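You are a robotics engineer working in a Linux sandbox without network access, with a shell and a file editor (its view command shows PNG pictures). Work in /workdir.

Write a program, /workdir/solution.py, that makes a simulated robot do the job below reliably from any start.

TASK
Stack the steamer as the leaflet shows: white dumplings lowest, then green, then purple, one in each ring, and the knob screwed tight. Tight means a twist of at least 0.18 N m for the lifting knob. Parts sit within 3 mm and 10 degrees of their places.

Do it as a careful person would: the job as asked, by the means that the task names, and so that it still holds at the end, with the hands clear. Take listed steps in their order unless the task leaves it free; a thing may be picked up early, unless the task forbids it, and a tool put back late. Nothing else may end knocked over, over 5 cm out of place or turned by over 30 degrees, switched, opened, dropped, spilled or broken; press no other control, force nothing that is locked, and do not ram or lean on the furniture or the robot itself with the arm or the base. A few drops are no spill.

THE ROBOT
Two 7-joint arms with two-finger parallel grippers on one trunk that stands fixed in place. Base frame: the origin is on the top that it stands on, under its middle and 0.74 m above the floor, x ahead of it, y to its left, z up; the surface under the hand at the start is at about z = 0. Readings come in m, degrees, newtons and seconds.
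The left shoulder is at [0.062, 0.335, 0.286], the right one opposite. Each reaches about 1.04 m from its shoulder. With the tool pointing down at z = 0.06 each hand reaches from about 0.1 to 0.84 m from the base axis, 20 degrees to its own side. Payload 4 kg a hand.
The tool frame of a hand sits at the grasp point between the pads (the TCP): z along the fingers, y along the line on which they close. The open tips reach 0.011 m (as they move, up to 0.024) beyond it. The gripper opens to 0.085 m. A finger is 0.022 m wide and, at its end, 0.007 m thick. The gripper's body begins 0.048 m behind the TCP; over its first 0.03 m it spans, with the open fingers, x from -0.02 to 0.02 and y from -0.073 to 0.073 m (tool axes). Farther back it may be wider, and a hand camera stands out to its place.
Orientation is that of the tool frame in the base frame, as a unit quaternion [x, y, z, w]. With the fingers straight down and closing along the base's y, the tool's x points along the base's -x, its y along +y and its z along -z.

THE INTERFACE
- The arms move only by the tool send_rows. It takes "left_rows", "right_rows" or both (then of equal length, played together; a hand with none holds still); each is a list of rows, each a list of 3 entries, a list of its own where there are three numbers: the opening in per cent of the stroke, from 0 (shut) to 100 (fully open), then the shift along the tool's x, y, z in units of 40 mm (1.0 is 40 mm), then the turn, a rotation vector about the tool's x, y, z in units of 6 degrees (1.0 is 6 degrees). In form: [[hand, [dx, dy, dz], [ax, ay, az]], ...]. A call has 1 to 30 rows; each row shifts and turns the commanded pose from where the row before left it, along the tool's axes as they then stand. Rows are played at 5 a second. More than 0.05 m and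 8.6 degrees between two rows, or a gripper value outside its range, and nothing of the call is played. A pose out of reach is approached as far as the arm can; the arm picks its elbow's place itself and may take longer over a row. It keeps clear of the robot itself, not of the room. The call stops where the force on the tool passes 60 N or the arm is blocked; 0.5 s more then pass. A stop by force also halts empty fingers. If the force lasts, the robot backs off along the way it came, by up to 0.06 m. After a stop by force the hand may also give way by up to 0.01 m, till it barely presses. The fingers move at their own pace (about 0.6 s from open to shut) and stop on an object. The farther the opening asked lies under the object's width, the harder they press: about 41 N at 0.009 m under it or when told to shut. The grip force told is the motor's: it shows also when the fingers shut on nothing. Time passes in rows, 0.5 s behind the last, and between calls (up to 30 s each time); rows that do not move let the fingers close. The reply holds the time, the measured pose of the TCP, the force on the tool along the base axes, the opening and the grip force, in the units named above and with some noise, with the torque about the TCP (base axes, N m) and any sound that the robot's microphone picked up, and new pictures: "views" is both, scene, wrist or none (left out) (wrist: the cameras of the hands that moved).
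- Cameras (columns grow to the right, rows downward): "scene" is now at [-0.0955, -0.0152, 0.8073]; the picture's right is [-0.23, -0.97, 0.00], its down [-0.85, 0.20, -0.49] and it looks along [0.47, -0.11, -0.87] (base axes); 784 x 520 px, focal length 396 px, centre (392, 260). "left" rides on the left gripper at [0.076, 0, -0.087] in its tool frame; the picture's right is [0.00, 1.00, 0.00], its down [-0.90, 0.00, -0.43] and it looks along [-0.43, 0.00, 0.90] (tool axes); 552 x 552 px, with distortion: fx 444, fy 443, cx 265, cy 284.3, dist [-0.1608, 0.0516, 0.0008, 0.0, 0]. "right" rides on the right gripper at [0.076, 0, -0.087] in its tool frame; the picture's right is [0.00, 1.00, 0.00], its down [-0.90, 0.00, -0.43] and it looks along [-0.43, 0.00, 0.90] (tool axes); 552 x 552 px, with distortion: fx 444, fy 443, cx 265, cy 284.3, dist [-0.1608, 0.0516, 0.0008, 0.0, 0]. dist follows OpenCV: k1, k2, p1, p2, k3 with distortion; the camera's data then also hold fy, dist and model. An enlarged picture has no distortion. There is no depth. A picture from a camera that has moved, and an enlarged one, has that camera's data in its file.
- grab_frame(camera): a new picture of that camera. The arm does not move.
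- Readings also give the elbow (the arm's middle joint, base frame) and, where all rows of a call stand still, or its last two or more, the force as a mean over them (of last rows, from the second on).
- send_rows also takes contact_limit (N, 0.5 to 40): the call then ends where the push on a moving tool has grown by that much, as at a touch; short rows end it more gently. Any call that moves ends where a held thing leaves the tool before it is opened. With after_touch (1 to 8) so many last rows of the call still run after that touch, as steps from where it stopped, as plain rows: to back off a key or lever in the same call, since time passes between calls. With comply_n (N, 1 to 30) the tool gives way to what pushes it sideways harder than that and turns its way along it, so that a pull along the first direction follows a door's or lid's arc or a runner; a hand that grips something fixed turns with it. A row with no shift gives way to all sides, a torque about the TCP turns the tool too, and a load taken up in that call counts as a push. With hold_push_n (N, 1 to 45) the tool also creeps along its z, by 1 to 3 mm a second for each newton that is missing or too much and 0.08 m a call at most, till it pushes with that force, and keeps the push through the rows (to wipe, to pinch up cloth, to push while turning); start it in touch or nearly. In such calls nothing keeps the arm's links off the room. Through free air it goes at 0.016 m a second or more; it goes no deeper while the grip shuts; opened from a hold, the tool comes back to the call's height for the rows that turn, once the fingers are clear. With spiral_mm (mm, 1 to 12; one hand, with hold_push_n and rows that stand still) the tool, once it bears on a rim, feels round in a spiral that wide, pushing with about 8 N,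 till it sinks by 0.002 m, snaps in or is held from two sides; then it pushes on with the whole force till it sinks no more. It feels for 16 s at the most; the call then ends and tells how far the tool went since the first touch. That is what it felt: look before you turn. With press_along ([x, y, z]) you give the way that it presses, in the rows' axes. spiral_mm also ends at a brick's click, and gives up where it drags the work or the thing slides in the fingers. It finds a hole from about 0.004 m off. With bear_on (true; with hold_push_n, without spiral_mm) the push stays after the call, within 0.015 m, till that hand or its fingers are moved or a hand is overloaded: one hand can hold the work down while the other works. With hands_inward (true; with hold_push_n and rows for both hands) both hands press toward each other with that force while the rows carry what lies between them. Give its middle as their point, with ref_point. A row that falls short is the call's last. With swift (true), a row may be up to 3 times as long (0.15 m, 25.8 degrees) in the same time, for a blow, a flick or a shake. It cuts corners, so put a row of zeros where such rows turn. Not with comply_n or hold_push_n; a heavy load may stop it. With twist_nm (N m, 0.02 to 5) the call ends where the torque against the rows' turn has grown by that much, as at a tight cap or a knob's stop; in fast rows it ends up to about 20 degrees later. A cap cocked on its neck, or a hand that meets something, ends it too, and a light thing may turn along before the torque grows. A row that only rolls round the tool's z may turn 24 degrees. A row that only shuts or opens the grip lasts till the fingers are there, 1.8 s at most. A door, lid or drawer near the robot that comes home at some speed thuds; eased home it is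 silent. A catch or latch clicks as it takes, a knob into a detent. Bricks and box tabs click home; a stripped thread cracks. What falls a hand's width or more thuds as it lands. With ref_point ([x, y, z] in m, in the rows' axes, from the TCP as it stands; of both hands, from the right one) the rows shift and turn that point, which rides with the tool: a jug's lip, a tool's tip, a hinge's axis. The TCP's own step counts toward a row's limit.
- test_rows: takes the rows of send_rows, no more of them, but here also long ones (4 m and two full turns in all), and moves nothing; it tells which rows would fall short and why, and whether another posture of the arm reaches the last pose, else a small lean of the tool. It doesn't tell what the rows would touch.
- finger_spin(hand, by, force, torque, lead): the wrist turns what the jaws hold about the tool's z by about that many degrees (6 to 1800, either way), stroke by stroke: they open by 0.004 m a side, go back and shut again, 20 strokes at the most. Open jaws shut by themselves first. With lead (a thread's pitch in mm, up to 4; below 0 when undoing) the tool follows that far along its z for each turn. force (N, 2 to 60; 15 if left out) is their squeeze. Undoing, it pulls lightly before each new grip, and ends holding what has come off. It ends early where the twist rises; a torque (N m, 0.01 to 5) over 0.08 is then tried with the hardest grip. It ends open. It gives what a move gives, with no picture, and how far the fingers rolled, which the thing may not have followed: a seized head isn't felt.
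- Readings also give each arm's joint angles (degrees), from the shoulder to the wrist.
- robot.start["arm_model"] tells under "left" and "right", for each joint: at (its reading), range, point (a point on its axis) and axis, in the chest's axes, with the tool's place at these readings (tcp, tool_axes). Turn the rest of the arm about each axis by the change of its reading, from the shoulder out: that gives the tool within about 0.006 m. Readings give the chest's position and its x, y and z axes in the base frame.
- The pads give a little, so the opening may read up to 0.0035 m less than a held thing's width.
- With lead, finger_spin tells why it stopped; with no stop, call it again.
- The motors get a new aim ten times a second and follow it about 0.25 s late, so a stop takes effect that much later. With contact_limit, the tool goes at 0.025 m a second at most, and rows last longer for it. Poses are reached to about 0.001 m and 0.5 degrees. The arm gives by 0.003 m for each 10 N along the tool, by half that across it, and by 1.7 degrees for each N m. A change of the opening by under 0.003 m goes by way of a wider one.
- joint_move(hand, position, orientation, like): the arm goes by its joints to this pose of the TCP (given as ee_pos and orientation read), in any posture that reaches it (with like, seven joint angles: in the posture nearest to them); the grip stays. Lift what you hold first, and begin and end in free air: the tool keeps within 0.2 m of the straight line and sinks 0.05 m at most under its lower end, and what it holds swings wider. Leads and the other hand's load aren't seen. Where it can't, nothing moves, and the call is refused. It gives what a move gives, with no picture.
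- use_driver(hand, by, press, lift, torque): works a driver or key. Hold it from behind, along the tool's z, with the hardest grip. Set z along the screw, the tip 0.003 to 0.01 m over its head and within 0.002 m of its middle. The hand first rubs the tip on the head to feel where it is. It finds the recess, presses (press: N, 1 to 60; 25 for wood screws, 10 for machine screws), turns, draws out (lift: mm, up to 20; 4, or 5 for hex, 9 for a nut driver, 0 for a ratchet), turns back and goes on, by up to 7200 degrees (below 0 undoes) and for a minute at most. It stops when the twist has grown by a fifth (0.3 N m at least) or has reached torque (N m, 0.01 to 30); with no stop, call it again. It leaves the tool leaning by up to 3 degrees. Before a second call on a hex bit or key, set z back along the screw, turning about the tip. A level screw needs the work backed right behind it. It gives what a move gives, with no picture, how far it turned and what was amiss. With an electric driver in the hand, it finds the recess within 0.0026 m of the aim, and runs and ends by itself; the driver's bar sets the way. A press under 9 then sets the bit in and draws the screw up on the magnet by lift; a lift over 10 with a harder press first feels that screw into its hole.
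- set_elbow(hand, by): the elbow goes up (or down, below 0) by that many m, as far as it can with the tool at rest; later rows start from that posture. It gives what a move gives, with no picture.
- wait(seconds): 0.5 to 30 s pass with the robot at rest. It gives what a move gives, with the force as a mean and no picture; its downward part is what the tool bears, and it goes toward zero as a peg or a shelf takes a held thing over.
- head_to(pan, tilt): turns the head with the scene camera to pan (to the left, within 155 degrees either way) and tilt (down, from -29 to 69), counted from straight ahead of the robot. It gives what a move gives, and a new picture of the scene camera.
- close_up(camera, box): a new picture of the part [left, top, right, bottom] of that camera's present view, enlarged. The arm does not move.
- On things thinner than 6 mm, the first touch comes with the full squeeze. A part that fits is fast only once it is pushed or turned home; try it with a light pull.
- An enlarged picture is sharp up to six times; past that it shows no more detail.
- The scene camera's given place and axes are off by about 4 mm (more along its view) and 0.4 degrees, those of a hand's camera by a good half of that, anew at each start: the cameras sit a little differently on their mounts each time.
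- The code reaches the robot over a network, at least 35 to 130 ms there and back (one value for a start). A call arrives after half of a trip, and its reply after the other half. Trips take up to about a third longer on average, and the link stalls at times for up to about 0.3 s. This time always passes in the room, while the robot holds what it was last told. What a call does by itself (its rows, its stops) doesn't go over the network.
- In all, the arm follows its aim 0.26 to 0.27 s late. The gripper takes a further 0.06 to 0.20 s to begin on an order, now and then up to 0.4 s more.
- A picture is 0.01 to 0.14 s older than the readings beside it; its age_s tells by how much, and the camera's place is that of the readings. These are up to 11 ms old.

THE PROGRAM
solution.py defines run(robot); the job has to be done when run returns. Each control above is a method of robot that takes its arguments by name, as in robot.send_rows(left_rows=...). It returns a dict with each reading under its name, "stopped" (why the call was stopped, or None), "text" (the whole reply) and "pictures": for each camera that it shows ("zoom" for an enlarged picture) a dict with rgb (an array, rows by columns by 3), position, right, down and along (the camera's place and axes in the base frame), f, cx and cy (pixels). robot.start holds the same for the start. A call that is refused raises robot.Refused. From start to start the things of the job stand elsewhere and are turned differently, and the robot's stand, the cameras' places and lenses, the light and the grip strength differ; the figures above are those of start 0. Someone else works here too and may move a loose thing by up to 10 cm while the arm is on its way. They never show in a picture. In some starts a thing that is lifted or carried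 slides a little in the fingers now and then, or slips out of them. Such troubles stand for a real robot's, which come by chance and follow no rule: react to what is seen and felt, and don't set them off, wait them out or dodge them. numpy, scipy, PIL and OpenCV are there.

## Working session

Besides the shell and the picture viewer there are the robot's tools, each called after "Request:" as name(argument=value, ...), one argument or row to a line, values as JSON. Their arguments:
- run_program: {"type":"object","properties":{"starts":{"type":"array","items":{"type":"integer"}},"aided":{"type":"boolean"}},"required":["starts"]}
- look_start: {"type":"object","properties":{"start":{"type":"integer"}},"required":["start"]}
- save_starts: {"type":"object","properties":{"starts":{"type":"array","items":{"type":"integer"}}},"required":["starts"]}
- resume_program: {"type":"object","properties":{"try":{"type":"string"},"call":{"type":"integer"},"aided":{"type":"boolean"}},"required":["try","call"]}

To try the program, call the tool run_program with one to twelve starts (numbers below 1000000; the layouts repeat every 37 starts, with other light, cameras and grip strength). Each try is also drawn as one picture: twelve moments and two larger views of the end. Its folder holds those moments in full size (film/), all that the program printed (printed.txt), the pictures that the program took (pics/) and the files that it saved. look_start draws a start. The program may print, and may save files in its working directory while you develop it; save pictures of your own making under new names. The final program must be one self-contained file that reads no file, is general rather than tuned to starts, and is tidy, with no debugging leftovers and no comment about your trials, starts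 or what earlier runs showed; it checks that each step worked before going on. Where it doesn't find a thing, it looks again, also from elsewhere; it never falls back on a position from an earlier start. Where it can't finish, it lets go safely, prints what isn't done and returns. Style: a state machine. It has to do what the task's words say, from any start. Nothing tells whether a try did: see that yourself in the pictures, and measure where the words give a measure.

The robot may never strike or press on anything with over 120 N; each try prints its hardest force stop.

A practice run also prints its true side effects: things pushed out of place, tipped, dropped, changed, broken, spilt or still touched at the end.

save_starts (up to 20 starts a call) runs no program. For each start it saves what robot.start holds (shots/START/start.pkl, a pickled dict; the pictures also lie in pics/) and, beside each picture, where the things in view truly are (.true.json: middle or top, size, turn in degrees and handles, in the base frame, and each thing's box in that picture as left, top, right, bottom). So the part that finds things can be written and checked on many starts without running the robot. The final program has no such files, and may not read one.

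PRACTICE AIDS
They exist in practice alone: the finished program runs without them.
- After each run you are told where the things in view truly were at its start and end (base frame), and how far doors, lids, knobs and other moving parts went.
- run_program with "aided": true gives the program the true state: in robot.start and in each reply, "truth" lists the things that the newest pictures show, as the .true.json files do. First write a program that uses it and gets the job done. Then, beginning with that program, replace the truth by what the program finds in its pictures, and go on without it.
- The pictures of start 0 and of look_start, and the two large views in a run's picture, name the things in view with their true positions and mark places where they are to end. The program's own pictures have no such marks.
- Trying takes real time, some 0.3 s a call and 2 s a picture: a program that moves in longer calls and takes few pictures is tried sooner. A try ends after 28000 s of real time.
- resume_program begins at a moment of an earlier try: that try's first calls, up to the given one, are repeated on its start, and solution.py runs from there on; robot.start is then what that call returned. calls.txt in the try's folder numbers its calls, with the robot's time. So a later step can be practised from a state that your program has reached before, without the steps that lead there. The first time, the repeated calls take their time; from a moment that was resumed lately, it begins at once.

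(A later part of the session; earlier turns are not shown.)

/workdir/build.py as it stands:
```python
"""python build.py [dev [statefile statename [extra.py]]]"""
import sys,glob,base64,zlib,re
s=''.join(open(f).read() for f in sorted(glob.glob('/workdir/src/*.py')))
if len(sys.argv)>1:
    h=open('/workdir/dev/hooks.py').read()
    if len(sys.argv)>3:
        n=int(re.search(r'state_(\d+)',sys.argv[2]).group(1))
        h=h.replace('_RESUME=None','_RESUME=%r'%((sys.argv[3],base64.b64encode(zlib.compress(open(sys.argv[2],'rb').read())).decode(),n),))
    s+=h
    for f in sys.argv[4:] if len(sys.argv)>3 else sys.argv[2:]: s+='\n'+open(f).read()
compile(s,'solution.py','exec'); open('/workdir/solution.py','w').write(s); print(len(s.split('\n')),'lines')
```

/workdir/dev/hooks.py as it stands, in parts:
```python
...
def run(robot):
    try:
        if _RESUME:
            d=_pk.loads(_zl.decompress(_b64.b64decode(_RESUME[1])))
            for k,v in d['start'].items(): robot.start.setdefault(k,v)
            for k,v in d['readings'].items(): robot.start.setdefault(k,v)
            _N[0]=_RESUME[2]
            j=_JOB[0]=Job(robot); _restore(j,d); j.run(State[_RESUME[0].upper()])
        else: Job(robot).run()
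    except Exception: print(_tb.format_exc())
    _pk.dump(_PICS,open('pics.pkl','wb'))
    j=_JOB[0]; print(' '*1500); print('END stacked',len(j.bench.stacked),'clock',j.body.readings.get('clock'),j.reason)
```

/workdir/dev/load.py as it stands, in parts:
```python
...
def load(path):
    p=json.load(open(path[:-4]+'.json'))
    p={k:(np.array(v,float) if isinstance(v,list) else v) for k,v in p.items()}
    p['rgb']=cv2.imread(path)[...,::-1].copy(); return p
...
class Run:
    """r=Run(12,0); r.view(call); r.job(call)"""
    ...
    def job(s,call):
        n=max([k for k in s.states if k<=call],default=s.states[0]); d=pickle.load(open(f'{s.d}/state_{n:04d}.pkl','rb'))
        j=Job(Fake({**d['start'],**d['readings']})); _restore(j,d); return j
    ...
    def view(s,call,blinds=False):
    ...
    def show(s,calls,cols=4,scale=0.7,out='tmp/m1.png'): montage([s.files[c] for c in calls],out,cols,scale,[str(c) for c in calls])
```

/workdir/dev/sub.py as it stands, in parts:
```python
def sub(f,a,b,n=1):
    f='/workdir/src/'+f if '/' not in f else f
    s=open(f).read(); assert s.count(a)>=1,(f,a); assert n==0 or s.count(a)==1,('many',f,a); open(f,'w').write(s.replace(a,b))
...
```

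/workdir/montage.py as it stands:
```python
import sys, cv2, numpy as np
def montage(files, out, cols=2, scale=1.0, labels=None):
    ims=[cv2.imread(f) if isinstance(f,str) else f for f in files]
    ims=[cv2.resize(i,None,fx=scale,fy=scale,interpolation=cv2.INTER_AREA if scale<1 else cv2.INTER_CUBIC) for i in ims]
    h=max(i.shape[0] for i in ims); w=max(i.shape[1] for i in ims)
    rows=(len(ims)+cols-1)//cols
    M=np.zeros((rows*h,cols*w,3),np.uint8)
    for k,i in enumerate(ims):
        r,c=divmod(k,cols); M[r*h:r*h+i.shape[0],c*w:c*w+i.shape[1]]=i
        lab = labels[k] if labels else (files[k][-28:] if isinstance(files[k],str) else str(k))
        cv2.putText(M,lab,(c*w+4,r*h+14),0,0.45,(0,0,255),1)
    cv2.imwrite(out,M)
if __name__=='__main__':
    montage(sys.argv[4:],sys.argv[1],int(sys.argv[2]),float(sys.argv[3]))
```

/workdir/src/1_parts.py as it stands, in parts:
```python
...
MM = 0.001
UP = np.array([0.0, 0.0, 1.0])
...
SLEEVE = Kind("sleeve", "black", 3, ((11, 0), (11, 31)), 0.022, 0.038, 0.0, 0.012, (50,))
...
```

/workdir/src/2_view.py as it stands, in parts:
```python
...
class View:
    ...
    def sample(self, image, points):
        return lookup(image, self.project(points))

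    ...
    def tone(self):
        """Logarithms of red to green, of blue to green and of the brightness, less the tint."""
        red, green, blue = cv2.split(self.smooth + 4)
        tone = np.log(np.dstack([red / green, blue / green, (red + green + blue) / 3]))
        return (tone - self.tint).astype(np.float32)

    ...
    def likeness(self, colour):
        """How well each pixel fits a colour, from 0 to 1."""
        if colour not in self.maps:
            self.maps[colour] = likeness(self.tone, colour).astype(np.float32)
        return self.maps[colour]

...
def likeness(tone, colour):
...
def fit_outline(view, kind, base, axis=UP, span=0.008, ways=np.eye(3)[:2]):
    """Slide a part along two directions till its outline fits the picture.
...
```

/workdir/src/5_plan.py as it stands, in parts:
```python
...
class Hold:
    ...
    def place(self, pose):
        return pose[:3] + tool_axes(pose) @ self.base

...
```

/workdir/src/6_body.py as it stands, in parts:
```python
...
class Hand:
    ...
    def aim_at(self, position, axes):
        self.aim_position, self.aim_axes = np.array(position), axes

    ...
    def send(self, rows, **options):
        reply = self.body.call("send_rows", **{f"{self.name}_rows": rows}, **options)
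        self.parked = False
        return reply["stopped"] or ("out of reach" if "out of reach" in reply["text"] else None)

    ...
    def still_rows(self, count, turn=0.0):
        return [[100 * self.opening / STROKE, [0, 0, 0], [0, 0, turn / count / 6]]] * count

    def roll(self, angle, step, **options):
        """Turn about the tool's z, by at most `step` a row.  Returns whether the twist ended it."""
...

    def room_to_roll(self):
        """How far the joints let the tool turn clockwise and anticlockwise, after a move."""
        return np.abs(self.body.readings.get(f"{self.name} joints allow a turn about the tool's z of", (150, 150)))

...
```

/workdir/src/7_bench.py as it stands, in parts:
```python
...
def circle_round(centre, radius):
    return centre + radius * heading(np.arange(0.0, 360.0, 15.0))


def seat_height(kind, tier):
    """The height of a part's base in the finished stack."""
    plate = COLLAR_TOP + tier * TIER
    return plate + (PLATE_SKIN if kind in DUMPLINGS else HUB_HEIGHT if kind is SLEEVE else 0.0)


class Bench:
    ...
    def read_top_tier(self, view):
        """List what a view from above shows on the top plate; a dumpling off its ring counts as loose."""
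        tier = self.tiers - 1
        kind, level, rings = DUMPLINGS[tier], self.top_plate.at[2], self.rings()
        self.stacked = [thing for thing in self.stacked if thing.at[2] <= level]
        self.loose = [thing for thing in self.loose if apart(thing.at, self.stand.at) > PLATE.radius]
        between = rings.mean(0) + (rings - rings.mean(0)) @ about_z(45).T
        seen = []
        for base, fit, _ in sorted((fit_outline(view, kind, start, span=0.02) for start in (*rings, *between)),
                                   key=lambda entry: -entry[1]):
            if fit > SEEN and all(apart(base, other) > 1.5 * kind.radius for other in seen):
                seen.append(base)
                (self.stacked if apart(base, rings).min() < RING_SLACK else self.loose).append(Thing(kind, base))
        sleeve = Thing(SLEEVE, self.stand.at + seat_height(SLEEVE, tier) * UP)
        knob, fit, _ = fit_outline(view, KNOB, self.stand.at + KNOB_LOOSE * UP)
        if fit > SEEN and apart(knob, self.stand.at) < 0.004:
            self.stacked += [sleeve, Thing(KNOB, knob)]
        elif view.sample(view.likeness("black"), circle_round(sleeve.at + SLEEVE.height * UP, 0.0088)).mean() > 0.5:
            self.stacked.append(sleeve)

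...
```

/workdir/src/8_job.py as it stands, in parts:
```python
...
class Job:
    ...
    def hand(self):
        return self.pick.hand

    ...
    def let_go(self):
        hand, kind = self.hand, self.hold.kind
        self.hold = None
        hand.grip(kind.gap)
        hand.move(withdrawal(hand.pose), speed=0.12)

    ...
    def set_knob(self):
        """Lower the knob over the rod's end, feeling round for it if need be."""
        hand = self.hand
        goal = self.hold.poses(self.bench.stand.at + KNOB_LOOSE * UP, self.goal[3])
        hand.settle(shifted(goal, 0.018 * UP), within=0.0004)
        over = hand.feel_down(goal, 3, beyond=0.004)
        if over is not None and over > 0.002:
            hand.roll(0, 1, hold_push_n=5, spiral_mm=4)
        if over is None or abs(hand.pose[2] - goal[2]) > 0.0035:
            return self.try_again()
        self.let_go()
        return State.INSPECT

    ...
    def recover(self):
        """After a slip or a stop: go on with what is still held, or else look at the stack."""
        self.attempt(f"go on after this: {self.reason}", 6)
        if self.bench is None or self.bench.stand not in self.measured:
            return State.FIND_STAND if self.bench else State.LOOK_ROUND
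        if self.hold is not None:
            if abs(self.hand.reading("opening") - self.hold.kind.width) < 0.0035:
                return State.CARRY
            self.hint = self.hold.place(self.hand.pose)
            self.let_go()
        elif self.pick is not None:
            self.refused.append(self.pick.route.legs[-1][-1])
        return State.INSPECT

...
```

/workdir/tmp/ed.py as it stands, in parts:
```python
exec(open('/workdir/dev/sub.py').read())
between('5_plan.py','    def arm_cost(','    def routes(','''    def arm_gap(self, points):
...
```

View /workdir/tmp/m1.png

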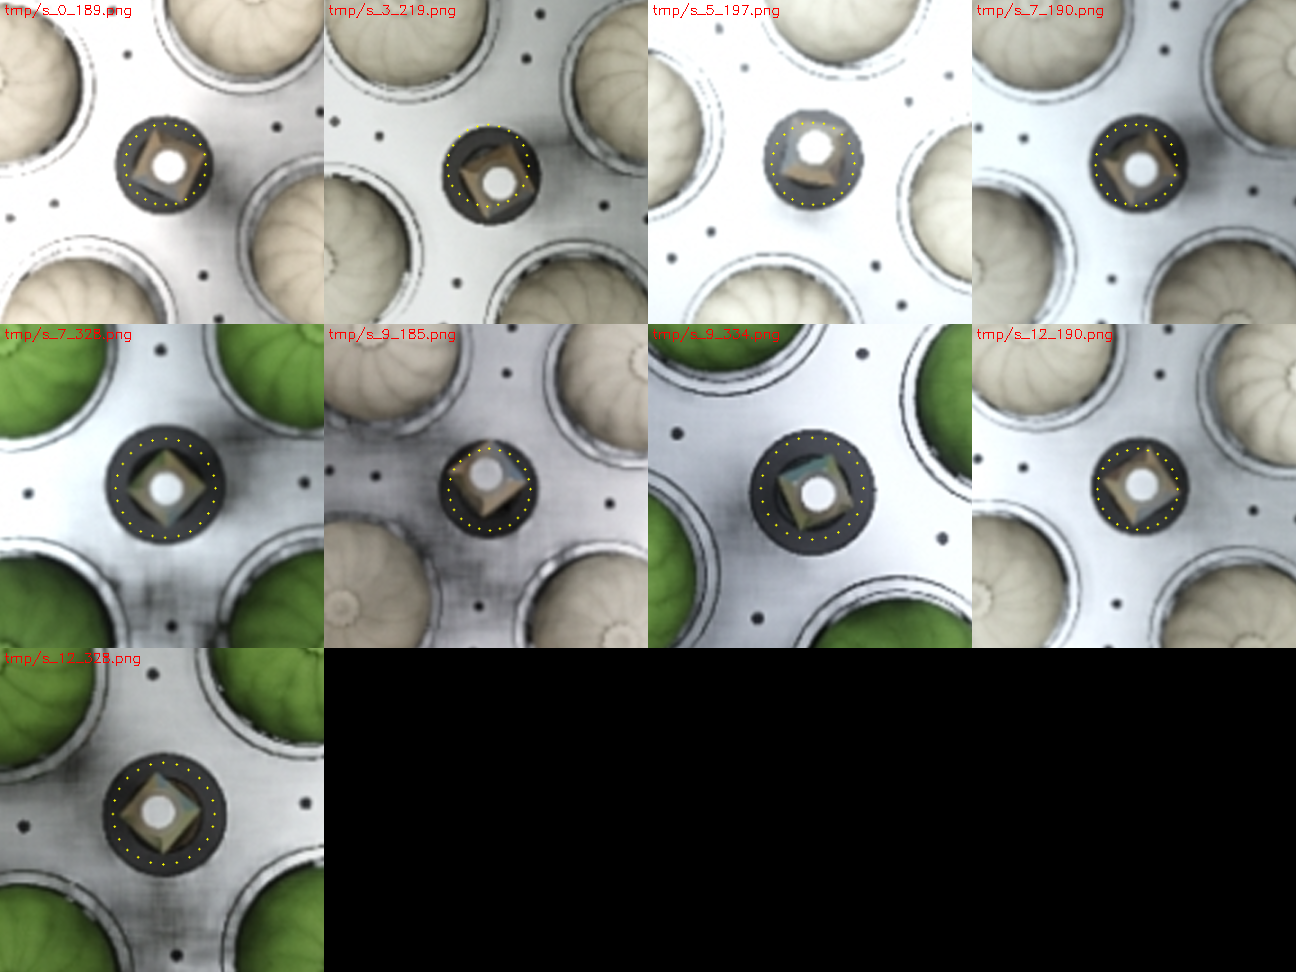

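```bash
cd /workdir; cat > tmp/a.py <<'E'
exec(open('dev/load.py').read())
import re
def inspects(r):
    log=open(r.d+'/printed.txt').read().split('\n'); pick=''
    for i,l in enumerate(log):
        if l.strip().startswith('pick'): pick=l.split()[2]
        m=re.match(r'\[.*\] #(\d+) inspect',l)
        if m:
            nxt=next(int(re.match(r'\[.*\] #(\d+)',k).group(1)) for k in log[i+1:] if k.startswith('['))
            yield pick,nxt
for run,s in [(20,s) for s in (0,3,5,7,9,12)]:
    r=Run(run,s); out={}
    for pick,nxt in inspects(r):
        if nxt not in r.files: continue
        v=r.view(nxt); j=r.job(nxt); b=j.bench
        if not b.tiers: continue
        c=b.stand.at+(seat_height(SLEEVE,b.tiers-1))*UP
        base,fit,_=fit_outline(v,SLEEVE,c,span=0.003)
        top=c+SLEEVE.height*UP
        L=v.tone[...,2].copy()
        d=np.median(v.sample(L,circle_round(top,0.0095)))-np.median(v.sample(L,circle_round(top,0.014)))
        out.setdefault(pick,[]).append('%.2f/%.2f'%(fit,d))
    for k,x in out.items(): print(s,k,*x)
E
python tmp/a.py
```

```text
0 plate 0.21/-0.22
0 white 0.22/-0.13 0.26/-0.20 0.27/-0.12 0.19/-0.14
0 sleeve 0.96/-1.09
3 plate 0.31/-0.31 0.36/-0.08
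3 white 0.39/-0.15 0.22/-0.13 0.26/-0.11 0.20/-0.04
3 sleeve 1.00/-0.81
5 plate 0.26/-0.23
5 white 0.17/-0.08 0.20/-0.11 0.20/-0.10 0.17/-0.13
5 sleeve 0.85/-0.70
7 plate 0.24/-0.20 0.27/-0.19 0.26/-0.07
7 white 0.21/-0.11 0.21/-0.11 0.22/-0.10 0.20/-0.10
7 sleeve 0.99/-1.13 0.98/-1.09 0.97/-1.02
7 green 0.20/-0.11 0.33/-0.02 0.20/-0.07 0.20/-0.14
7 purple 0.23/-0.06 0.23/-0.09 0.27/-0.06 0.21/-0.11
9 plate 0.28/-0.25 0.25/-0.20 0.25/-0.07
9 white 0.28/-0.16 0.25/-0.18 0.34/-0.11 0.26/-0.12
9 sleeve 0.98/-1.31 1.00/-1.15 0.99/-1.09
9 green 0.26/-0.19 0.26/-0.23 0.26/-0.22 0.26/-0.23
9 purple 0.28/-0.21 0.28/-0.04 0.25/-0.21 0.27/-0.26
9 knob 0.01/0.13 0.00/0.10
12 plate 0.27/-0.21 0.24/-0.18 0.26/-0.06
12 white 0.24/-0.13 0.23/-0.15 0.24/-0.13 0.22/-0.11
12 sleeve 1.00/-1.20 1.00/-1.12 1.00/-0.93
12 green 0.22/-0.18 0.37/-0.08 0.22/-0.18 0.22/-0.18
12 purple 0.27/-0.11 0.26/-0.10 0.23/-0.09 0.23/-0.01 0.21/-0.21
12 knob 0.00/0.06 0.00/0.06
```

```bash
cd /workdir; grep -n -A40 "pick right knob" runs/020_start7/printed.txt | cut -c1-330 | head -48; python - <<'E'
exec(open('dev/load.py').read())
r=Run(20,7); print([c for c in r.calls if c>460])
r.show([c for c in r.calls if c>460][-6:],3,0.8)
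E
```

```text
289:    pick right knob [0.2452 0.1417 0.004 ] grip [-60.   0.] cost 10.0 rest  cpu 0.5
290-[ 729.0] #471 approach 
291-    sight 477 True [0.2449 0.1422 0.004 ] d [-0.3316  0.5056] ('white du', [0.363, 0.029, 0.046], -132.0, 0)
292-[ 744.7] #477 grasp 
293-    sight 479 True [0.2447 0.1423 0.004 ] d [-0.1928  0.1637] ('white du', [0.363, 0.029, 0.046], -132.0, 0)
294-   c 481 send_rows right [0.2454, 0.1427, 0.0344] F [-0.3, -1.2, 1.8] M [-0.07, 0.06, 0.06] op 0.0524 0.9  {} 
295-[ 750.5] #482 carry 
296-[ 755.1] #485 set_knob 
297-   c 488 send_rows right [0.3618, -0.0149, 0.2183] F [-0.3, -0.5, -0.6] M [-0.01, 0.05, 0.03] op 0.0362 37.9 stopped in row 4 (right hand): TOUCH {} 
298-    felt 6.5 off [-0.0867 -0.0491]
299-   c 489 send_rows right [0.3628, -0.0155, 0.2105] F [3.1, 0.2, 0.1] M [-0.05, 0.12, 0.02] op 0.0356 38.0 stopped in row 1 (right hand): it sank and bears again, or is held fro {'the right tool went since the first touch': [0.001, -0.0004, -0.0073]} 
300-[ 761.4] #489 recover stopped in row 1 (right hand): it sank and bears again, or is held from two sides; the commanded pose is now the measured one
301-[ 761.4] #489 carry 
302-[ 763.5] #492 set_knob 
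303-   c 497 send_rows right [0.362, -0.0146, 0.2189] F [1.0, -0.1, 0.7] M [-0.02, -0.01, -0.01] op 0.0356 38.1 stopped in row 4 (right hand): TOUCH {} 
304-    felt 7.1 off [0.1133 0.2509]
305-   c 498 send_rows right [0.36, -0.0178, 0.2105] F [0.7, 0.2, 0.0] M [-0.02, -0.05, -0.01] op 0.0356 37.6 stopped in row 1 (right hand): it sank and bears again, or is held fro {'the right tool went since the first touch': [-0.0026, -0.0037, -0.0083]} 
306-[ 775.3] #498 recover stopped in row 1 (right hand): it sank and bears again, or is held from two sides; the commanded pose is now the measured one
307-[ 775.3] #498 carry 
308-[ 777.6] #501 set_knob 
309-   c 506 send_rows right [0.3625, -0.0143, 0.2189] F [0.0, 0.3, 0.3] M [-0.03, 0.0, -0.01] op 0.0356 37.7 stopped in row 4 (right hand): TOUCH {} 
310-    felt 7.1 off [0.6133 0.5509]
311-   c 507 send_rows right [0.3644, -0.0122, 0.2129] F [-0.1, 0.0, 0.3] M [0.0, 0.01, 0.0] op 0.0356 37.7 stopped in row 1 (right hand): it sank and bears again, or is held fro {'the right tool went since the first touch': [0.0018, 0.0019, -0.006]} 
312-[ 787.1] #507 recover stopped in row 1 (right hand): it sank and bears again, or is held from two sides; the commanded pose is now the measured one
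313-[ 787.1] #507 carry 
314-[ 789.4] #510 set_knob 
315-   c 514 send_rows right [0.3616, -0.0143, 0.2186] F [-0.1, -2.0, 0.7] M [-0.01, 0.05, -0.02] op 0.0356 37.9 stopped in row 4 (right hand): TOUCH {} 
316-    felt 6.8 off [-0.2867  0.5509]
317-   c 515 send_rows right [0.3637, -0.0118, 0.2127] F [-0.5, 0.1, 1.2] M [-0.01, -0.02, -0.02] op 0.0356 37.5 stopped in row 1 (right hand): it sank and bears again, or is held fro {'the right tool went since the first touch': [0.002, 0.0024, -0.006]} 
318-[ 798.1] #515 recover stopped in row 1 (right hand): it sank and bears again, or is held from two sides; the commanded pose is now the measured one
319-[ 798.1] #515 carry 
320-[ 800.2] #518 set_knob 
321-   c 520 send_rows right [0.361, -0.0147, 0.2189] F [0.2, -0.3, 1.4] M [0.01, 0.02, 0.03] op 0.0356 37.5 stopped in row 4 (right hand): TOUCH {} 
322-    felt 7.1 off [-0.8867  0.1509]
323-   c 521 send_rows right [0.3658, -0.0141, 0.2128] F [0.0, 0.9, 0.7] M [0.04, 0.03, -0.02] op 0.0356 37.6 stopped in row 1 (right hand): it sank and bears again, or is held fro {'the right tool went since the first touch': [0.0046, 0.0005, -0.0059]} 
324-[ 807.7] #521 recover stopped in row 1 (right hand): it sank and bears again, or is held from two sides; the commanded pose is now the measured one
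325-[ 807.7] #521 carry 
326-[ 810.0] #524 set_knob 
327-   c 526 send_rows right [0.3616, -0.0156, 0.2189] F [-0.3, -0.3, 1.0] M [-0.02, 0.02, 0.03] op 0.0356 38.2 stopped in row 4 (right hand): TOUCH {} 
328-    felt 7.1 off [-0.2867 -0.7491]
329-   c 527 send_rows right [0.3636, -0.012, 0.2127] F [-0.3, -0.7, 1.4] M [0.0, -0.01, -0.01] op 0.0356 38.0 stopped in row 1 (right hand): it sank and bears again, or is held fro {'the right tool went since the first touch': [0.002, 0.0036, -0.006]} 
[471, 477, 479]
```

```bash
cd /workdir; grep -n -B10 -A32 "recover a part" runs/020_start12/printed.txt | cut -c1-200; grep -n "held" runs/020_start12/printed.txt | cut -c1-120; sed -n '/^36[5-9]/p' runs/020_start12/calls.txt
```

```text
225-    stacked 13 stand [ 0.3441 -0.016   0.    ] 4.9 offs [] loose on it []
226-[ 577.0] #356 choose 
227-    pick right purple dumpling [ 0.3259 -0.1458  0.004 ] grip [-75. -35.] cost 3.9   cpu 0.3
228-[ 577.0] #356 approach 
229-    sight 359 True [ 0.3256 -0.144   0.004 ] d [-0.2703  1.8267] ('purple d', [0.326, -0.144, 0.019], 29.0, 0)
230-[ 582.6] #359 grasp 
231-    sight 361 True [ 0.3263 -0.1441  0.004 ] d [ 0.6568 -0.1278] ('purple d', [0.326, -0.144, 0.019], 29.0, 0)
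232-   c 365 send_rows right [0.3274, -0.1509, 0.0347] F [1.1, -0.4, -0.7] M [0.0, 0.01, 0.01] op 0.054 0.0  {} 
233-[ 590.9] #366 carry 
234-   c 368 send_rows right [0.3286, -0.1518, 0.1457] F [0.0, -0.2, 0.1] M [0.03, -0.02, -0.02] op 0.0337 0.0 stopped in row 7 (right hand): the held thing left the tool {} 
235:[ 593.0] #368 recover a part slipped
236-[ 595.6] #370 inspect 
237-    stacked 13 stand [ 0.3439 -0.016   0.    ] 4.9 offs [] loose on it []
238-[ 606.9] #375 choose 
239-    pick right purple dumpling [ 0.4019 -0.2739  0.004 ] grip [ 15. -16.] cost 0.9 rest  cpu 0.3
240-[ 606.9] #375 approach 
241-    sight 381 True [ 0.4026 -0.2743  0.004 ] d [ 0.6957 -0.4168] ('purple d', [0.403, -0.275, 0.019], -77.0, 0)
242-[ 618.2] #381 grasp 
243-    sight 383 True [ 0.4026 -0.2747  0.004 ] d [ 0.074  -0.3806] ('purple d', [0.403, -0.275, 0.019], -77.0, 0)
244-   c 385 send_rows right [0.4055, -0.2742, 0.0338] F [-0.5, 0.1, -0.4] M [0.03, 0.0, -0.01] op 0.0534 0.1  {} 
245-[ 624.8] #386 carry 
246-[ 630.4] #389 set_in_ring 
247-   c 392 send_rows right [0.3927, -0.0117, 0.1613] F [-0.4, 0.5, -0.1] M [-0.01, 0.01, -0.02] op 0.0392 19.6  {} 
248-   c 393 send_rows right [0.3927, -0.0115, 0.1553] F [-0.5, 0.4, 2.2] M [0.02, 0.08, -0.02] op 0.0392 19.6  {} 
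249-    felt None off [-0.2063  0.2   ]
250-[ 637.7] #395 inspect 
251-    stacked 14 stand [ 0.3437 -0.016   0.    ] 4.8 offs [0.4] loose on it []
252-[ 640.0] #397 choose 
253-    pick right purple dumpling [ 0.3285 -0.1454  0.004 ] grip [-75. -35.] cost 3.8   cpu 0.2
254-[ 640.0] #397 approach 
255-    sight 400 True [ 0.328  -0.1444  0.004 ] d [-0.5182  1.0156] ('purple d', [0.328, -0.145, 0.019], 35.0, 0)
256-[ 645.3] #400 grasp 
257-    sight 402 True [ 0.3278 -0.1447  0.004 ] d [-0.2211 -0.3172] ('purple d', [0.328, -0.145, 0.019], 35.0, 0)
258-   c 404 send_rows right [0.3303, -0.1516, 0.0356] F [0.2, -0.8, 0.0] M [0.0, 0.02, 0.02] op 0.054 0.0  {} 
259-[ 651.1] #405 carry 
260-[ 655.9] #408 set_in_ring 
261-   c 412 send_rows right [0.3477, -0.0686, 0.1628] F [1.0, 0.1, -0.6] M [-0.01, 0.01, -0.02] op 0.0389 19.9  {} 
262-   c 413 send_rows right [0.3479, -0.0683, 0.1573] F [-1.0, 0.4, 1.3] M [0.03, 0.0, -0.02] op 0.0389 20.5 stopped in row 7 (right hand): TOUCH {} 
263-    felt -0.5 off [0.0415 0.2821]
264-[ 663.7] #415 inspect 
265-    stacked 15 stand [ 0.3436 -0.0158  0.    ] 4.6 offs [1.3, 0.5] loose on it []
266-[ 666.5] #417 choose 
267-    pick right purple dumpling [ 0.1778 -0.2459  0.    ] grip [ 30. -35.] cost 3.4   cpu 0.3
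21:    held 40 True [ 0.0541  0.1046 -0.6229] tilt 0.2 turn 0.1
116:    held 202 True [0.5427 0.1931 0.0228] tilt 0.2 turn -0.2
217:    held 343 True [ 0.6074  0.2303 -0.4547] tilt 0.1 turn 0.1
234:   c 368 send_rows right [0.3286, -0.1518, 0.1457] F [0.0, -0.2, 0.1] M [0.03, -0.02, -0.02] op 0.0337 0.0 stopped i
365 589.2 s send_rows
366 590.9 s send_rows
367 591.1 s test_rows
368 593.0 s send_rows
369 594.2 s send_rows
```

```bash
cd /workdir; cat > tmp/e.py <<'E'
exec(open('dev/sub.py').read())
sub('src/7_bench.py',"""        elif view.sample(view.likeness("black"), circle_round(sleeve.at + SLEEVE.height * UP, 0.0088)).mean() > 0.5:
""","""        elif fit_outline(view, SLEEVE, sleeve.at, span=0.003)[1] > 0.6:
""")
sub('src/6_body.py','''    def room_to_roll(self):''','''    def feel_round(self, force, width):
        """Push along the tool's z, feeling round in a spiral till the held part sinks."""
        self.send(self.still_rows(1), hold_push_n=force, spiral_mm=width / MM)
        self.aim_at(*self.frame)

    def room_to_roll(self):''')
sub('src/8_job.py',"            hand.roll(0, 1, hold_push_n=5, spiral_mm=4)\n","            hand.feel_round(5, 0.004)\n")
sub('src/8_job.py',"""            self.hint = self.hold.place(self.hand.pose)
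            self.let_go()
""","""            self.bench.loose.append(self.pick.thing)
            self.let_go()
""")
sub('dev/hooks.py',"print(' '*1500)","print(' '*2600)")
E
cat dev/sub.py; python tmp/e.py; python build.py dev
```

```text
def sub(f,a,b,n=1):
    f='/workdir/src/'+f if '/' not in f else f
    s=open(f).read(); assert s.count(a)>=1,(f,a); assert n==0 or s.count(a)==1,('many',f,a); open(f,'w').write(s.replace(a,b))
def between(f,a,b,new):
    f='/workdir/src/'+f if '/' not in f else f
    s=open(f).read(); i=s.index(a); j=s.index(b,i+1) if b else len(s); open(f,'w').write(s[:i]+new+s[j:])
2341 lines
```

Request:
run_program(
  starts=[1,2,4,6,8,10,11,13],
  aided=true,
)

```text
start 1: the program ran to its end; ended at 128 s after 81 calls; force stops 0; side effects: none; picture: runs/021_start1/film.png
truly, at the start (base frame, m): steamer stand middle [0.348, -0.222, 0.093], turned -91.0 degrees; steaming plate middle [0.466, 0.162, 0.013], turned -70.0 degrees; white dumpling middle [0.198, -0.277, 0.015], turned 93.0 degrees; white dumpling middle [0.144, -0.382, 0.015], turned 88.0 degrees; white dumpling middle [0.623, -0.517, 0.015], turned -159.0 degrees; spacer sleeve middle [0.241, -0.202, 0.016], turned -180.0 degrees; steaming plate middle [0.466, -0.004, 0.013], turned -35.0 degrees; green dumpling middle [0.419, -0.444, 0.019], turned -44.0 degrees; green dumpling middle [0.285, -0.399, 0.019], turned 96.0 degrees; green dumpling middle [0.496, -0.445, 0.019], turned -79.0 degrees; spacer sleeve middle [0.17, -0.098, 0.016], turned -29.0 degrees; steaming plate middle [0.3, 0.162, 0.013], turned -90.0 degrees; purple dumpling middle [0.345, -0.655, 0.015], turned 130.0 degrees; purple dumpling middle [0.353, -0.426, 0.019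], turned -164.0 degrees; purple dumpling middle [0.505, -0.581, 0.015], turned 154.0 degrees; purple dumpling middle [0.489, -0.172, 0.015], turned 139.0 degrees
truly, at the end (base frame, m): steamer stand middle [0.348, -0.222, 0.093], turned -91.0 degrees; steaming plate middle [0.466, 0.162, 0.013], turned -70.0 degrees; white dumpling middle [0.198, -0.277, 0.015], turned 93.0 degrees; white dumpling middle [0.144, -0.382, 0.015], turned 88.0 degrees; white dumpling middle [0.112, -0.491, 0.015], turned 105.0 degrees; spacer sleeve middle [0.241, -0.202, 0.016], turned -180.0 degrees; steaming plate middle [0.348, -0.222, 0.037], turned -91.0 degrees; green dumpling middle [0.133, -0.599, 0.015], turned -36.0 degrees; green dumpling middle [0.419, -0.444, 0.019], turned -44.0 degrees; green dumpling middle [0.285, -0.399, 0.019], turned 96.0 degrees; green dumpling middle [0.496, -0.445, 0.019], turned -79.0 degrees; spacer sleeve middle [0.17, -0.098, 0.016], turned -29.0 degrees; steaming plate middle [0.3, 0.162, 0.013], turned -90.0 degrees; purple dumpling middle [0.345, -0.655, 0.015], turned 130.0 degrees; purple dumpling middle [0.353, -0.426, 0.019], turned -164.0 degrees; purple dumpling middle [0.505, -0.581, 0.015], turned 154.0 degrees
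                                                                                                                                                                                                                                                                                                                                                                                                                                                                                                                                                                                                                                                                                                                                                                                                                                                                                                                                                                                                                                                                                                                                                                                                                                                                                                                                                                                                                                                                                                                                                                                                                                                                                                                                                                                                                                                                                                                                                                                                                                                                                                                                                                                                                                                                                                                                                                                                                                                                                                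                                
END stacked 1 clock 128.1 could not go on after this: out of reach

start 2: the program ran to its end; ended at 582 s after 296 calls; force stops 0; side effects: none; picture: runs/021_start2/film.png
truly, at the start (base frame, m): steamer stand middle [0.296, -0.05, 0.093], turned -178.0 degrees; steaming plate middle [0.416, 0.312, 0.013], turned -70.0 degrees; white dumpling middle [0.088, 0.012, 0.015], turned 85.0 degrees; white dumpling middle [0.144, -0.297, 0.015], turned -98.0 degrees; white dumpling middle [0.566, -0.42, 0.015], turned 49.0 degrees; spacer sleeve middle [0.088, 0.091, 0.016], turned 120.0 degrees; steaming plate middle [0.416, 0.146, 0.013], turned -35.0 degrees; green dumpling middle [0.222, -0.462, 0.015], turned 28.0 degrees; green dumpling middle [0.31, -0.448, 0.015], turned -152.0 degrees; green dumpling middle [0.437, -0.462, 0.015], turned -112.0 degrees; green dumpling middle [0.209, -0.318, 0.019], turned 128.0 degrees; spacer sleeve middle [0.147, -0.051, 0.016], turned -95.0 degrees; steaming plate middle [0.25, 0.312, 0.013], turned -90.0 degrees; purple dumpling middle [0.454, -0.101, 0.015], turned -39.0 degrees; purple dumpling middle [0.134, -0.213, 0.015], turned 34.0 degrees; purple dumpling middle [0.438, -0.295, 0.019], turned 106.0 degrees
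truly, at the end (base frame, m): steamer stand middle [0.296, -0.05, 0.093], turned -178.0 degrees; steaming plate middle [0.416, 0.312, 0.013], turned -70.0 degrees; white dumpling middle [0.088, 0.012, 0.015], turned 85.0 degrees; white dumpling middle [0.297, -0.097, 0.046], turned 160.0 degrees; white dumpling middle [0.342, -0.049, 0.046], turned -23.0 degrees; white dumpling middle [0.132, -0.422, 0.015], turned -83.0 degrees; spacer sleeve middle [0.088, 0.091, 0.016], turned 120.0 degrees; steaming plate middle [0.296, -0.05, 0.037], turned -88.0 degrees; green dumpling middle [0.222, -0.462, 0.015], turned 28.0 degrees; green dumpling middle [0.31, -0.448, 0.015], turned -152.0 degrees; green dumpling middle [0.437, -0.462, 0.015], turned -112.0 degrees; green dumpling middle [0.209, -0.318, 0.019], turned 128.0 degrees; spacer sleeve middle [0.147, -0.051, 0.016], turned -95.0 degrees; steaming plate middle [0.25, 0.312, 0.013], turned -90.0 degrees; purple dumpling middle [0.454, -0.101, 0.015], turned -39.0 degrees; purple dumpling middle [0.134, -0.213, 0.015], turned 34.0 degrees
                                                                                                                                                                                                                                                                                                                                                                                                                                                                                                                                                                                                                                                                                                                                                                                                                                                                                                                                                                                                                                                                                                                                                                                                                                                                                                                                       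                                                                                                                                                                                                                                                                                                                                                                                                                                                                                                                                                                                                                                                                                                                                                                                                                                                                                                                                                                                                                                                                                                                                                                                         
END stacked 2 clock 581.7 could not put on the next white dumpling

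start 4: the program ran to its end; ended at 1045 s after 617 calls; force stops 0; side effects: none; picture: runs/021_start4/film.png
truly, at the start (base frame, m): steamer stand middle [0.353, 0.139, 0.093], turned 89.0 degrees; steaming plate middle [0.416, 0.512, 0.013], turned -70.0 degrees; white dumpling middle [0.323, -0.25, 0.015], turned -29.0 degrees; white dumpling middle [0.14, -0.083, 0.015], turned -175.0 degrees; white dumpling middle [0.415, -0.011, 0.019], turned -178.0 degrees; white dumpling middle [0.404, -0.287, 0.015], turned -125.0 degrees; spacer sleeve middle [0.094, 0.164, 0.016], turned 177.0 degrees; steaming plate middle [0.416, 0.346, 0.013], turned -35.0 degrees; green dumpling middle [0.212, 0.21, 0.015], turned 109.0 degrees; green dumpling middle [0.234, -0.272, 0.015], turned 93.0 degrees; green dumpling middle [0.507, -0.101, 0.015], turned 138.0 degrees; green dumpling middle [0.184, 0.126, 0.015], turned -172.0 degrees; spacer sleeve middle [0.485, 0.1, 0.016], turned -18.0 degrees; steaming plate middle [0.25, 0.512, 0.013], turned -90.0 degrees; purple dumpling middle [0.091, -0.18, 0.015], turned 74.0 degrees; purple dumpling middle [0.415, -0.174, 0.019], turned 150.0 degrees
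truly, at the end (base frame, m): steamer stand middle [0.353, 0.14, 0.093], turned 89.0 degrees; steaming plate middle [0.354, 0.14, 0.084], turned -1.0 degrees; white dumpling middle [0.308, 0.14, 0.046], turned 103.0 degrees; spacer sleeve middle [0.353, 0.14, 0.156], turned 180.0 degrees; steaming plate middle [0.354, 0.14, 0.036], turned -91.0 degrees; green dumpling middle [0.31, 0.141, 0.094], turned -88.0 degrees; steaming plate middle [0.354, 0.14, 0.132], turned 178.0 degrees; purple dumpling middle [0.352, 0.093, 0.142], turned -77.0 degrees; purple dumpling middle [0.307, 0.142, 0.142], turned -93.0 degrees; purple dumpling middle [0.399, 0.138, 0.142], turned -103.0 degrees; purple dumpling middle [0.356, 0.187, 0.142], turned 171.0 degrees; lifting knob middle [0.353, 0.14, 0.184], turned 42.0 degrees
                                                                                                                                                                                                                                                                                                                                                                                                                                                                                                                                                                                                                                                                                                                                                                                                                                                                                                                                                                                                                                                                                                                                                                                                                                                                                                                                                                                                                                                                                                                                                                                                                                    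                                                                                                                                                                                                                                                                                                                                                                                                                                                                                                                                                                                                                                                                                                                                                                                                                                                                                                                                  
END stacked 19 clock 1045.0

start 6: the program ran to its end; ended at 940 s after 533 calls; force stops 0; side effects: none; picture: runs/021_start6/film.png
truly, at the start (base frame, m): steamer stand middle [0.298, 0.149, 0.093], turned -90.0 degrees; steaming plate middle [0.43, 0.526, 0.013], turned -70.0 degrees; white dumpling middle [0.169, 0.142, 0.015], turned 106.0 degrees; white dumpling middle [0.176, 0.08, 0.015], turned 5.0 degrees; white dumpling middle [0.42, 0.125, 0.015], turned -94.0 degrees; white dumpling middle [0.086, -0.068, 0.015], turned 15.0 degrees; spacer sleeve middle [0.194, 0.243, 0.016], turned -115.0 degrees; steaming plate middle [0.43, 0.36, 0.013], turned -35.0 degrees; green dumpling middle [0.23, -0.136, 0.019], turned -11.0 degrees; green dumpling middle [0.396, -0.019, 0.019], turned 3.0 degrees; green dumpling middle [0.293, -0.265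, 0.015], turned -152.0 degrees; green dumpling middle [0.427, -0.234, 0.015], turned 2.0 degrees; spacer sleeve middle [0.138, 0.221, 0.016], turned -83.0 degrees; steaming plate middle [0.264, 0.526, 0.013], turned -90.0 degrees; purple dumpling middle [0.466, 0.211, 0.015], turned -122.0 degrees; purple dumpling middle [0.293, -0.186, 0.019], turned 78.0 degrees
truly, at the end (base frame, m): steamer stand middle [0.298, 0.149, 0.093], turned -90.0 degrees; steaming plate middle [0.298, 0.149, 0.132], turned 0.0 degrees; white dumpling middle [0.251, 0.15, 0.046], turned 94.0 degrees; spacer sleeve middle [0.298, 0.148, 0.156], turned -117.0 degrees; steaming plate middle [0.298, 0.149, 0.037], turned -90.0 degrees; green dumpling middle [0.253, 0.149, 0.094], turned 108.0 degrees; steaming plate middle [0.298, 0.149, 0.084], turned -180.0 degrees; purple dumpling middle [0.344, 0.148, 0.142], turned 88.0 degrees; purple dumpling middle [0.3, 0.194, 0.142], turned 40.0 degrees; purple dumpling middle [0.252, 0.149, 0.142], turned 107.0 degrees; purple dumpling middle [0.298, 0.101, 0.142], turned 162.0 degrees; lifting knob middle [0.14, 0.371, 0.012], turned -67.0 degrees
                                                                                                                                                                                                                                                                                                                                                                                                                                                                                                                                                                                                                                                                                                                                                                                                                                                                                                                                                                                                                                                                                                                                                                                                                                                 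                                                                                                                                                                                                                                                                                                                                                                                                                                                                                                                                                                                                                                                                                                                                                                                                                                                                                                                                                                                                                                                                                                                                                                                                                                                                                                 
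END stacked 18 clock 940.3 could not find a knob

start 8: the program ran to its end; ended at 1046 s after 589 calls; force stops 0; side effects: none; picture: runs/021_start8/film.png
truly, at the start (base frame, m): steamer stand middle [0.298, 0.14, 0.093], turned -90.0 degrees; steaming plate middle [0.416, 0.512, 0.013], turned -70.0 degrees; white dumpling middle [0.062, -0.136, 0.015], turned 107.0 degrees; white dumpling middle [0.132, -0.088, 0.015], turned -37.0 degrees; white dumpling middle [0.581, -0.136, 0.015], turned 13.0 degrees; white dumpling middle [0.182, 0.066, 0.015], turned 2.0 degrees; spacer sleeve middle [0.467, 0.158, 0.016], turned 31.0 degrees; steaming plate middle [0.416, 0.346, 0.013], turned -35.0 degrees; green dumpling middle [0.479, 0.087, 0.015], turned -98.0 degrees; green dumpling middle [0.366, -0.06, 0.019], turned 72.0 degrees; green dumpling middle [0.41, 0.157, 0.015], turned 179.0 degrees; green dumpling middle [0.449, -0.043, 0.019], turned -133.0 degrees; spacer sleeve middle [0.278, 0.279, 0.02], turned 54.0 degrees; steaming plate middle [0.25, 0.512, 0.013], turned -90.0 degrees; purple dumpling middle [0.228, -0.256, 0.015], turned -94.0 degrees; purple dumpling middle [0.16, 0.151, 0.015], turned -66.0 degrees
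truly, at the end (base frame, m): steamer stand middle [0.298, 0.14, 0.093], turned -90.0 degrees; steaming plate middle [0.298, 0.14, 0.084], turned -180.0 degrees; white dumpling middle [0.254, 0.14, 0.046], turned 45.0 degrees; steaming plate middle [0.299, 0.14, 0.037], turned -90.0 degrees; green dumpling middle [0.253, 0.138, 0.094], turned -127.0 degrees; spacer sleeve middle [0.31, -0.02, 0.02], turned -6.0 degrees; steaming plate middle [0.299, 0.14, 0.132], turned -180.0 degrees; purple dumpling middle [0.254, 0.14, 0.142], turned 55.0 degrees; purple dumpling middle [0.3, 0.093, 0.142], turned -51.0 degrees; purple dumpling middle [0.299, 0.186, 0.142], turned 113.0 degrees; purple dumpling middle [0.344, 0.14, 0.142], turned 75.0 degrees; lifting knob middle [0.179, 0.219, 0.012], turned -97.0 degrees
                                                                                                                                                                                                                                                                                                                                                                                                                                                                                                                                                                                                                                                                                                                                                                                                                                                                                                                                                                                                                                                                                                                                                                                                                                                                                                                                                                                                                                                                                                                                                                                                                                      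                                                                                                                                                                                                                                                                                                                                                                                                                                                                                                                                                                                                                                                                                                                                                                                                                                                                                                         
END stacked 17 clock 1045.7 could not find a sleeve

start 10: the program ran to its end; ended at 996 s after 602 calls; force stops 0; side effects: none; picture: runs/021_start10/film.png
truly, at the start (base frame, m): steamer stand middle [0.354, -0.021, 0.093], turned -84.0 degrees; steaming plate middle [0.466, 0.362, 0.013], turned -70.0 degrees; white dumpling middle [0.127, -0.205, 0.015], turned 93.0 degrees; white dumpling middle [0.383, -0.321, 0.019], turned 101.0 degrees; white dumpling middle [0.267, -0.159, 0.019], turned -177.0 degrees; white dumpling middle [0.362, -0.174, 0.019], turned -81.0 degrees; spacer sleeve middle [0.253, 0.227, 0.02], turned 87.0 degrees; steaming plate middle [0.466, 0.196, 0.013], turned -35.0 degrees; green dumpling middle [0.13, -0.004, 0.015], turned -126.0 degrees; green dumpling middle [0.489, -0.153, 0.019], turned 74.0 degrees; green dumpling middle [0.551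, -0.395, 0.015], turned -1.0 degrees; green dumpling middle [0.203, -0.049, 0.015], turned -141.0 degrees; spacer sleeve middle [0.275, 0.179, 0.02], turned -120.0 degrees; steaming plate middle [0.3, 0.362, 0.013], turned -90.0 degrees; purple dumpling middle [0.405, -0.252, 0.019], turned 165.0 degrees; purple dumpling middle [0.436, -0.443, 0.015], turned -163.0 degrees
truly, at the end (base frame, m): steamer stand middle [0.354, -0.021, 0.093], turned -84.0 degrees; steaming plate middle [0.354, -0.021, 0.132], turned -85.0 degrees; white dumpling middle [0.36, -0.067, 0.046], turned -43.0 degrees; white dumpling middle [0.308, -0.026, 0.046], turned -34.0 degrees; steaming plate middle [0.354, -0.021, 0.084], turned -85.0 degrees; green dumpling middle [0.307, -0.024, 0.094], turned 179.0 degrees; steaming plate middle [0.354, -0.021, 0.037], turned -174.0 degrees; purple dumpling middle [0.4, -0.017, 0.142], turned 80.0 degrees; purple dumpling middle [0.308, -0.025, 0.142], turned 37.0 degrees; purple dumpling middle [0.351, 0.026, 0.142], turned 129.0 degrees; purple dumpling middle [0.358, -0.064, 0.142], turned -64.0 degrees; spacer sleeve middle [0.354, -0.02, 0.156], turned 57.0 degrees; lifting knob middle [0.354, -0.021, 0.184], turned -74.0 degrees
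                                                                                                                                                                                                                                                                                                                                                                                                                                                                                                                                                                                                                                                                                                                                                                                                                                                                                                                                                                                                                                                                                                                                                                                                                                                                                                                                                                                                                                                                                                                                                                                                                                                                                                                                                                                                                                                                                                                                                                                                                                                                                                                                                                                                                                                                                                                                                                                                                                                                                                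                                                                       
END stacked 19 clock 995.9

start 11: the program ran to its end; ended at 1298 s after 814 calls; force stops 0; side effects: none; picture: runs/021_start11/film.png
truly, at the start (base frame, m): steamer stand middle [0.355, -0.222, 0.093], turned -98.0 degrees; steaming plate middle [0.466, 0.162, 0.013], turned -70.0 degrees; white dumpling middle [0.483, -0.268, 0.015], turned -8.0 degrees; white dumpling middle [0.497, -0.637, 0.015], turned -22.0 degrees; white dumpling middle [0.482, -0.506, 0.019], turned 133.0 degrees; white dumpling middle [0.615, -0.51, 0.015], turned -19.0 degrees; spacer sleeve middle [0.326, -0.072, 0.02], turned 178.0 degrees; steaming plate middle [0.466, -0.004, 0.013], turned -35.0 degrees; green dumpling middle [0.135, -0.129, 0.015], turned -76.0 degrees; green dumpling middle [0.352, -0.381, 0.019], turned -24.0 degrees; green dumpling middle [0.251, -0.465, 0.019], turned -72.0 degrees; spacer sleeve middle [0.212, -0.236, 0.016], turned 130.0 degrees; steaming plate middle [0.3, 0.162, 0.013], turned -90.0 degrees; purple dumpling middle [0.297, -0.641, 0.015], turned 50.0 degrees; purple dumpling middle [0.461, -0.348, 0.019], turned 22.0 degrees; spacer sleeve middle [0.24, -0.104, 0.016], turned -1.0 degrees
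truly, at the end (base frame, m): steamer stand middle [0.355, -0.224, 0.093], turned -98.0 degrees; steaming plate middle [0.355, -0.224, 0.132], turned 171.0 degrees; white dumpling middle [0.309, -0.22, 0.046], turned -177.0 degrees; white dumpling middle [0.348, -0.272, 0.046], turned 40.0 degrees; steaming plate middle [0.355, -0.224, 0.036], turned -99.0 degrees; green dumpling middle [0.311, -0.218, 0.094], turned 134.0 degrees; green dumpling middle [0.348, -0.269, 0.094], turned -135.0 degrees; steaming plate middle [0.355, -0.224, 0.084], turned -99.0 degrees; purple dumpling middle [0.362, -0.18, 0.142], turned 109.0 degrees; purple dumpling middle [0.309, -0.217, 0.142], turned -104.0 degrees; purple dumpling middle [0.4, -0.231, 0.142], turned 103.0 degrees; purple dumpling middle [0.347, -0.27, 0.142], turned 173.0 degrees; spacer sleeve middle [0.356, -0.224, 0.156], turned -17.0 degrees; lifting knob middle [0.355, -0.224, 0.184], turned -63.0 degrees; rice cooker heat dial middle [0.411, 0.57, 0.222], turned to 210.0 degrees (shut 210.0, open 0.0); rice cooker lid middle [0.542, 0.57, 0.385], turned -90.0 degrees
truly, parts that move: rice cooker heat dial turns from 210 (shut) to 0 (open) degrees: 210 at the start, 210 to 210 on the way, 210 at the end
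                                                                                                                                                                                                                                                                                                                                                                                                                                                                                                                                                                                                                                                                                                                                                                                                                                                                                                                                                                                                                                                                                                                                                                                                                                                                                                                                                                                                                                                                                                                                                                                                                                                                                                                                                                                                                                                                                                                                                                                                                                                                                                                                                                                                                                                                                                                                                                                                                                                                                                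                                                        
END stacked 19 clock 1298.0 a part slipped

start 13: the program ran to its end; ended at 1019 s after 622 calls; force stops 0; side effects: none; picture: runs/021_start13/film.png
truly, at the start (base frame, m): steamer stand middle [0.298, 0.149, 0.093], turned -90.0 degrees; steaming plate middle [0.416, 0.512, 0.013], turned -70.0 degrees; white dumpling middle [0.197, -0.068, 0.019], turned 69.0 degrees; white dumpling middle [0.307, -0.163, 0.019], turned -11.0 degrees; white dumpling middle [0.284, -0.069, 0.019], turned -68.0 degrees; white dumpling middle [0.419, 0.075, 0.015], turned 17.0 degrees; spacer sleeve middle [0.412, 0.218, 0.016], turned 99.0 degrees; steaming plate middle [0.416, 0.346, 0.013], turned -35.0 degrees; green dumpling middle [0.367, -0.303, 0.015], turned -134.0 degrees; green dumpling middle [0.449, -0.234, 0.015], turned -3.0 degrees; green dumpling middle [0.361, -0.02, 0.019], turned 102.0 degrees; green dumpling middle [0.087, -0.173, 0.015], turned -163.0 degrees; spacer sleeve middle [0.283, 0.314, 0.02], turned 0.0 degrees; steaming plate middle [0.25, 0.512, 0.013], turned -90.0 degrees; purple dumpling middle [0.504, -0.203, 0.015], turned 86.0 degrees; purple dumpling middle [0.213, -0.271, 0.015], turned -44.0 degrees
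truly, at the end (base frame, m): steamer stand middle [0.286, 0.123, 0.093], turned -89.0 degrees; steaming plate middle [0.286, 0.123, 0.084], turned 1.0 degrees; white dumpling middle [0.239, 0.12, 0.046], turned 169.0 degrees; steaming plate middle [0.286, 0.123, 0.037], turned -89.0 degrees; green dumpling middle [0.24, 0.122, 0.094], turned 135.0 degrees; steaming plate middle [0.286, 0.123, 0.132], turned -179.0 degrees; purple dumpling middle [0.284, 0.17, 0.142], turned 63.0 degrees; purple dumpling middle [0.24, 0.124, 0.142], turned 122.0 degrees; purple dumpling middle [0.333, 0.123, 0.142], turned 45.0 degrees; purple dumpling middle [0.286, 0.077, 0.142], turned -110.0 degrees; spacer sleeve middle [0.286, 0.124, 0.156], turned -169.0 degrees; lifting knob middle [0.091, 0.225, 0.012], turned -143.0 degrees
                                                                                                                                                                                                                                                                                                                                                                                                                                                                                                                                                                                                                                                                                                                                                                                                                                                                                                                                                                                                                                                                                                                                                                                                                                                                                                                                                                                                                                                                                                                                                                                                                              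                                                                                                                                                                                                                                                                                                                                                                                                                                                                                                                                                                                                                                                                                                                                                                                                                                                                                                                   
END stacked 18 clock 1019.3 could not find a knob
```

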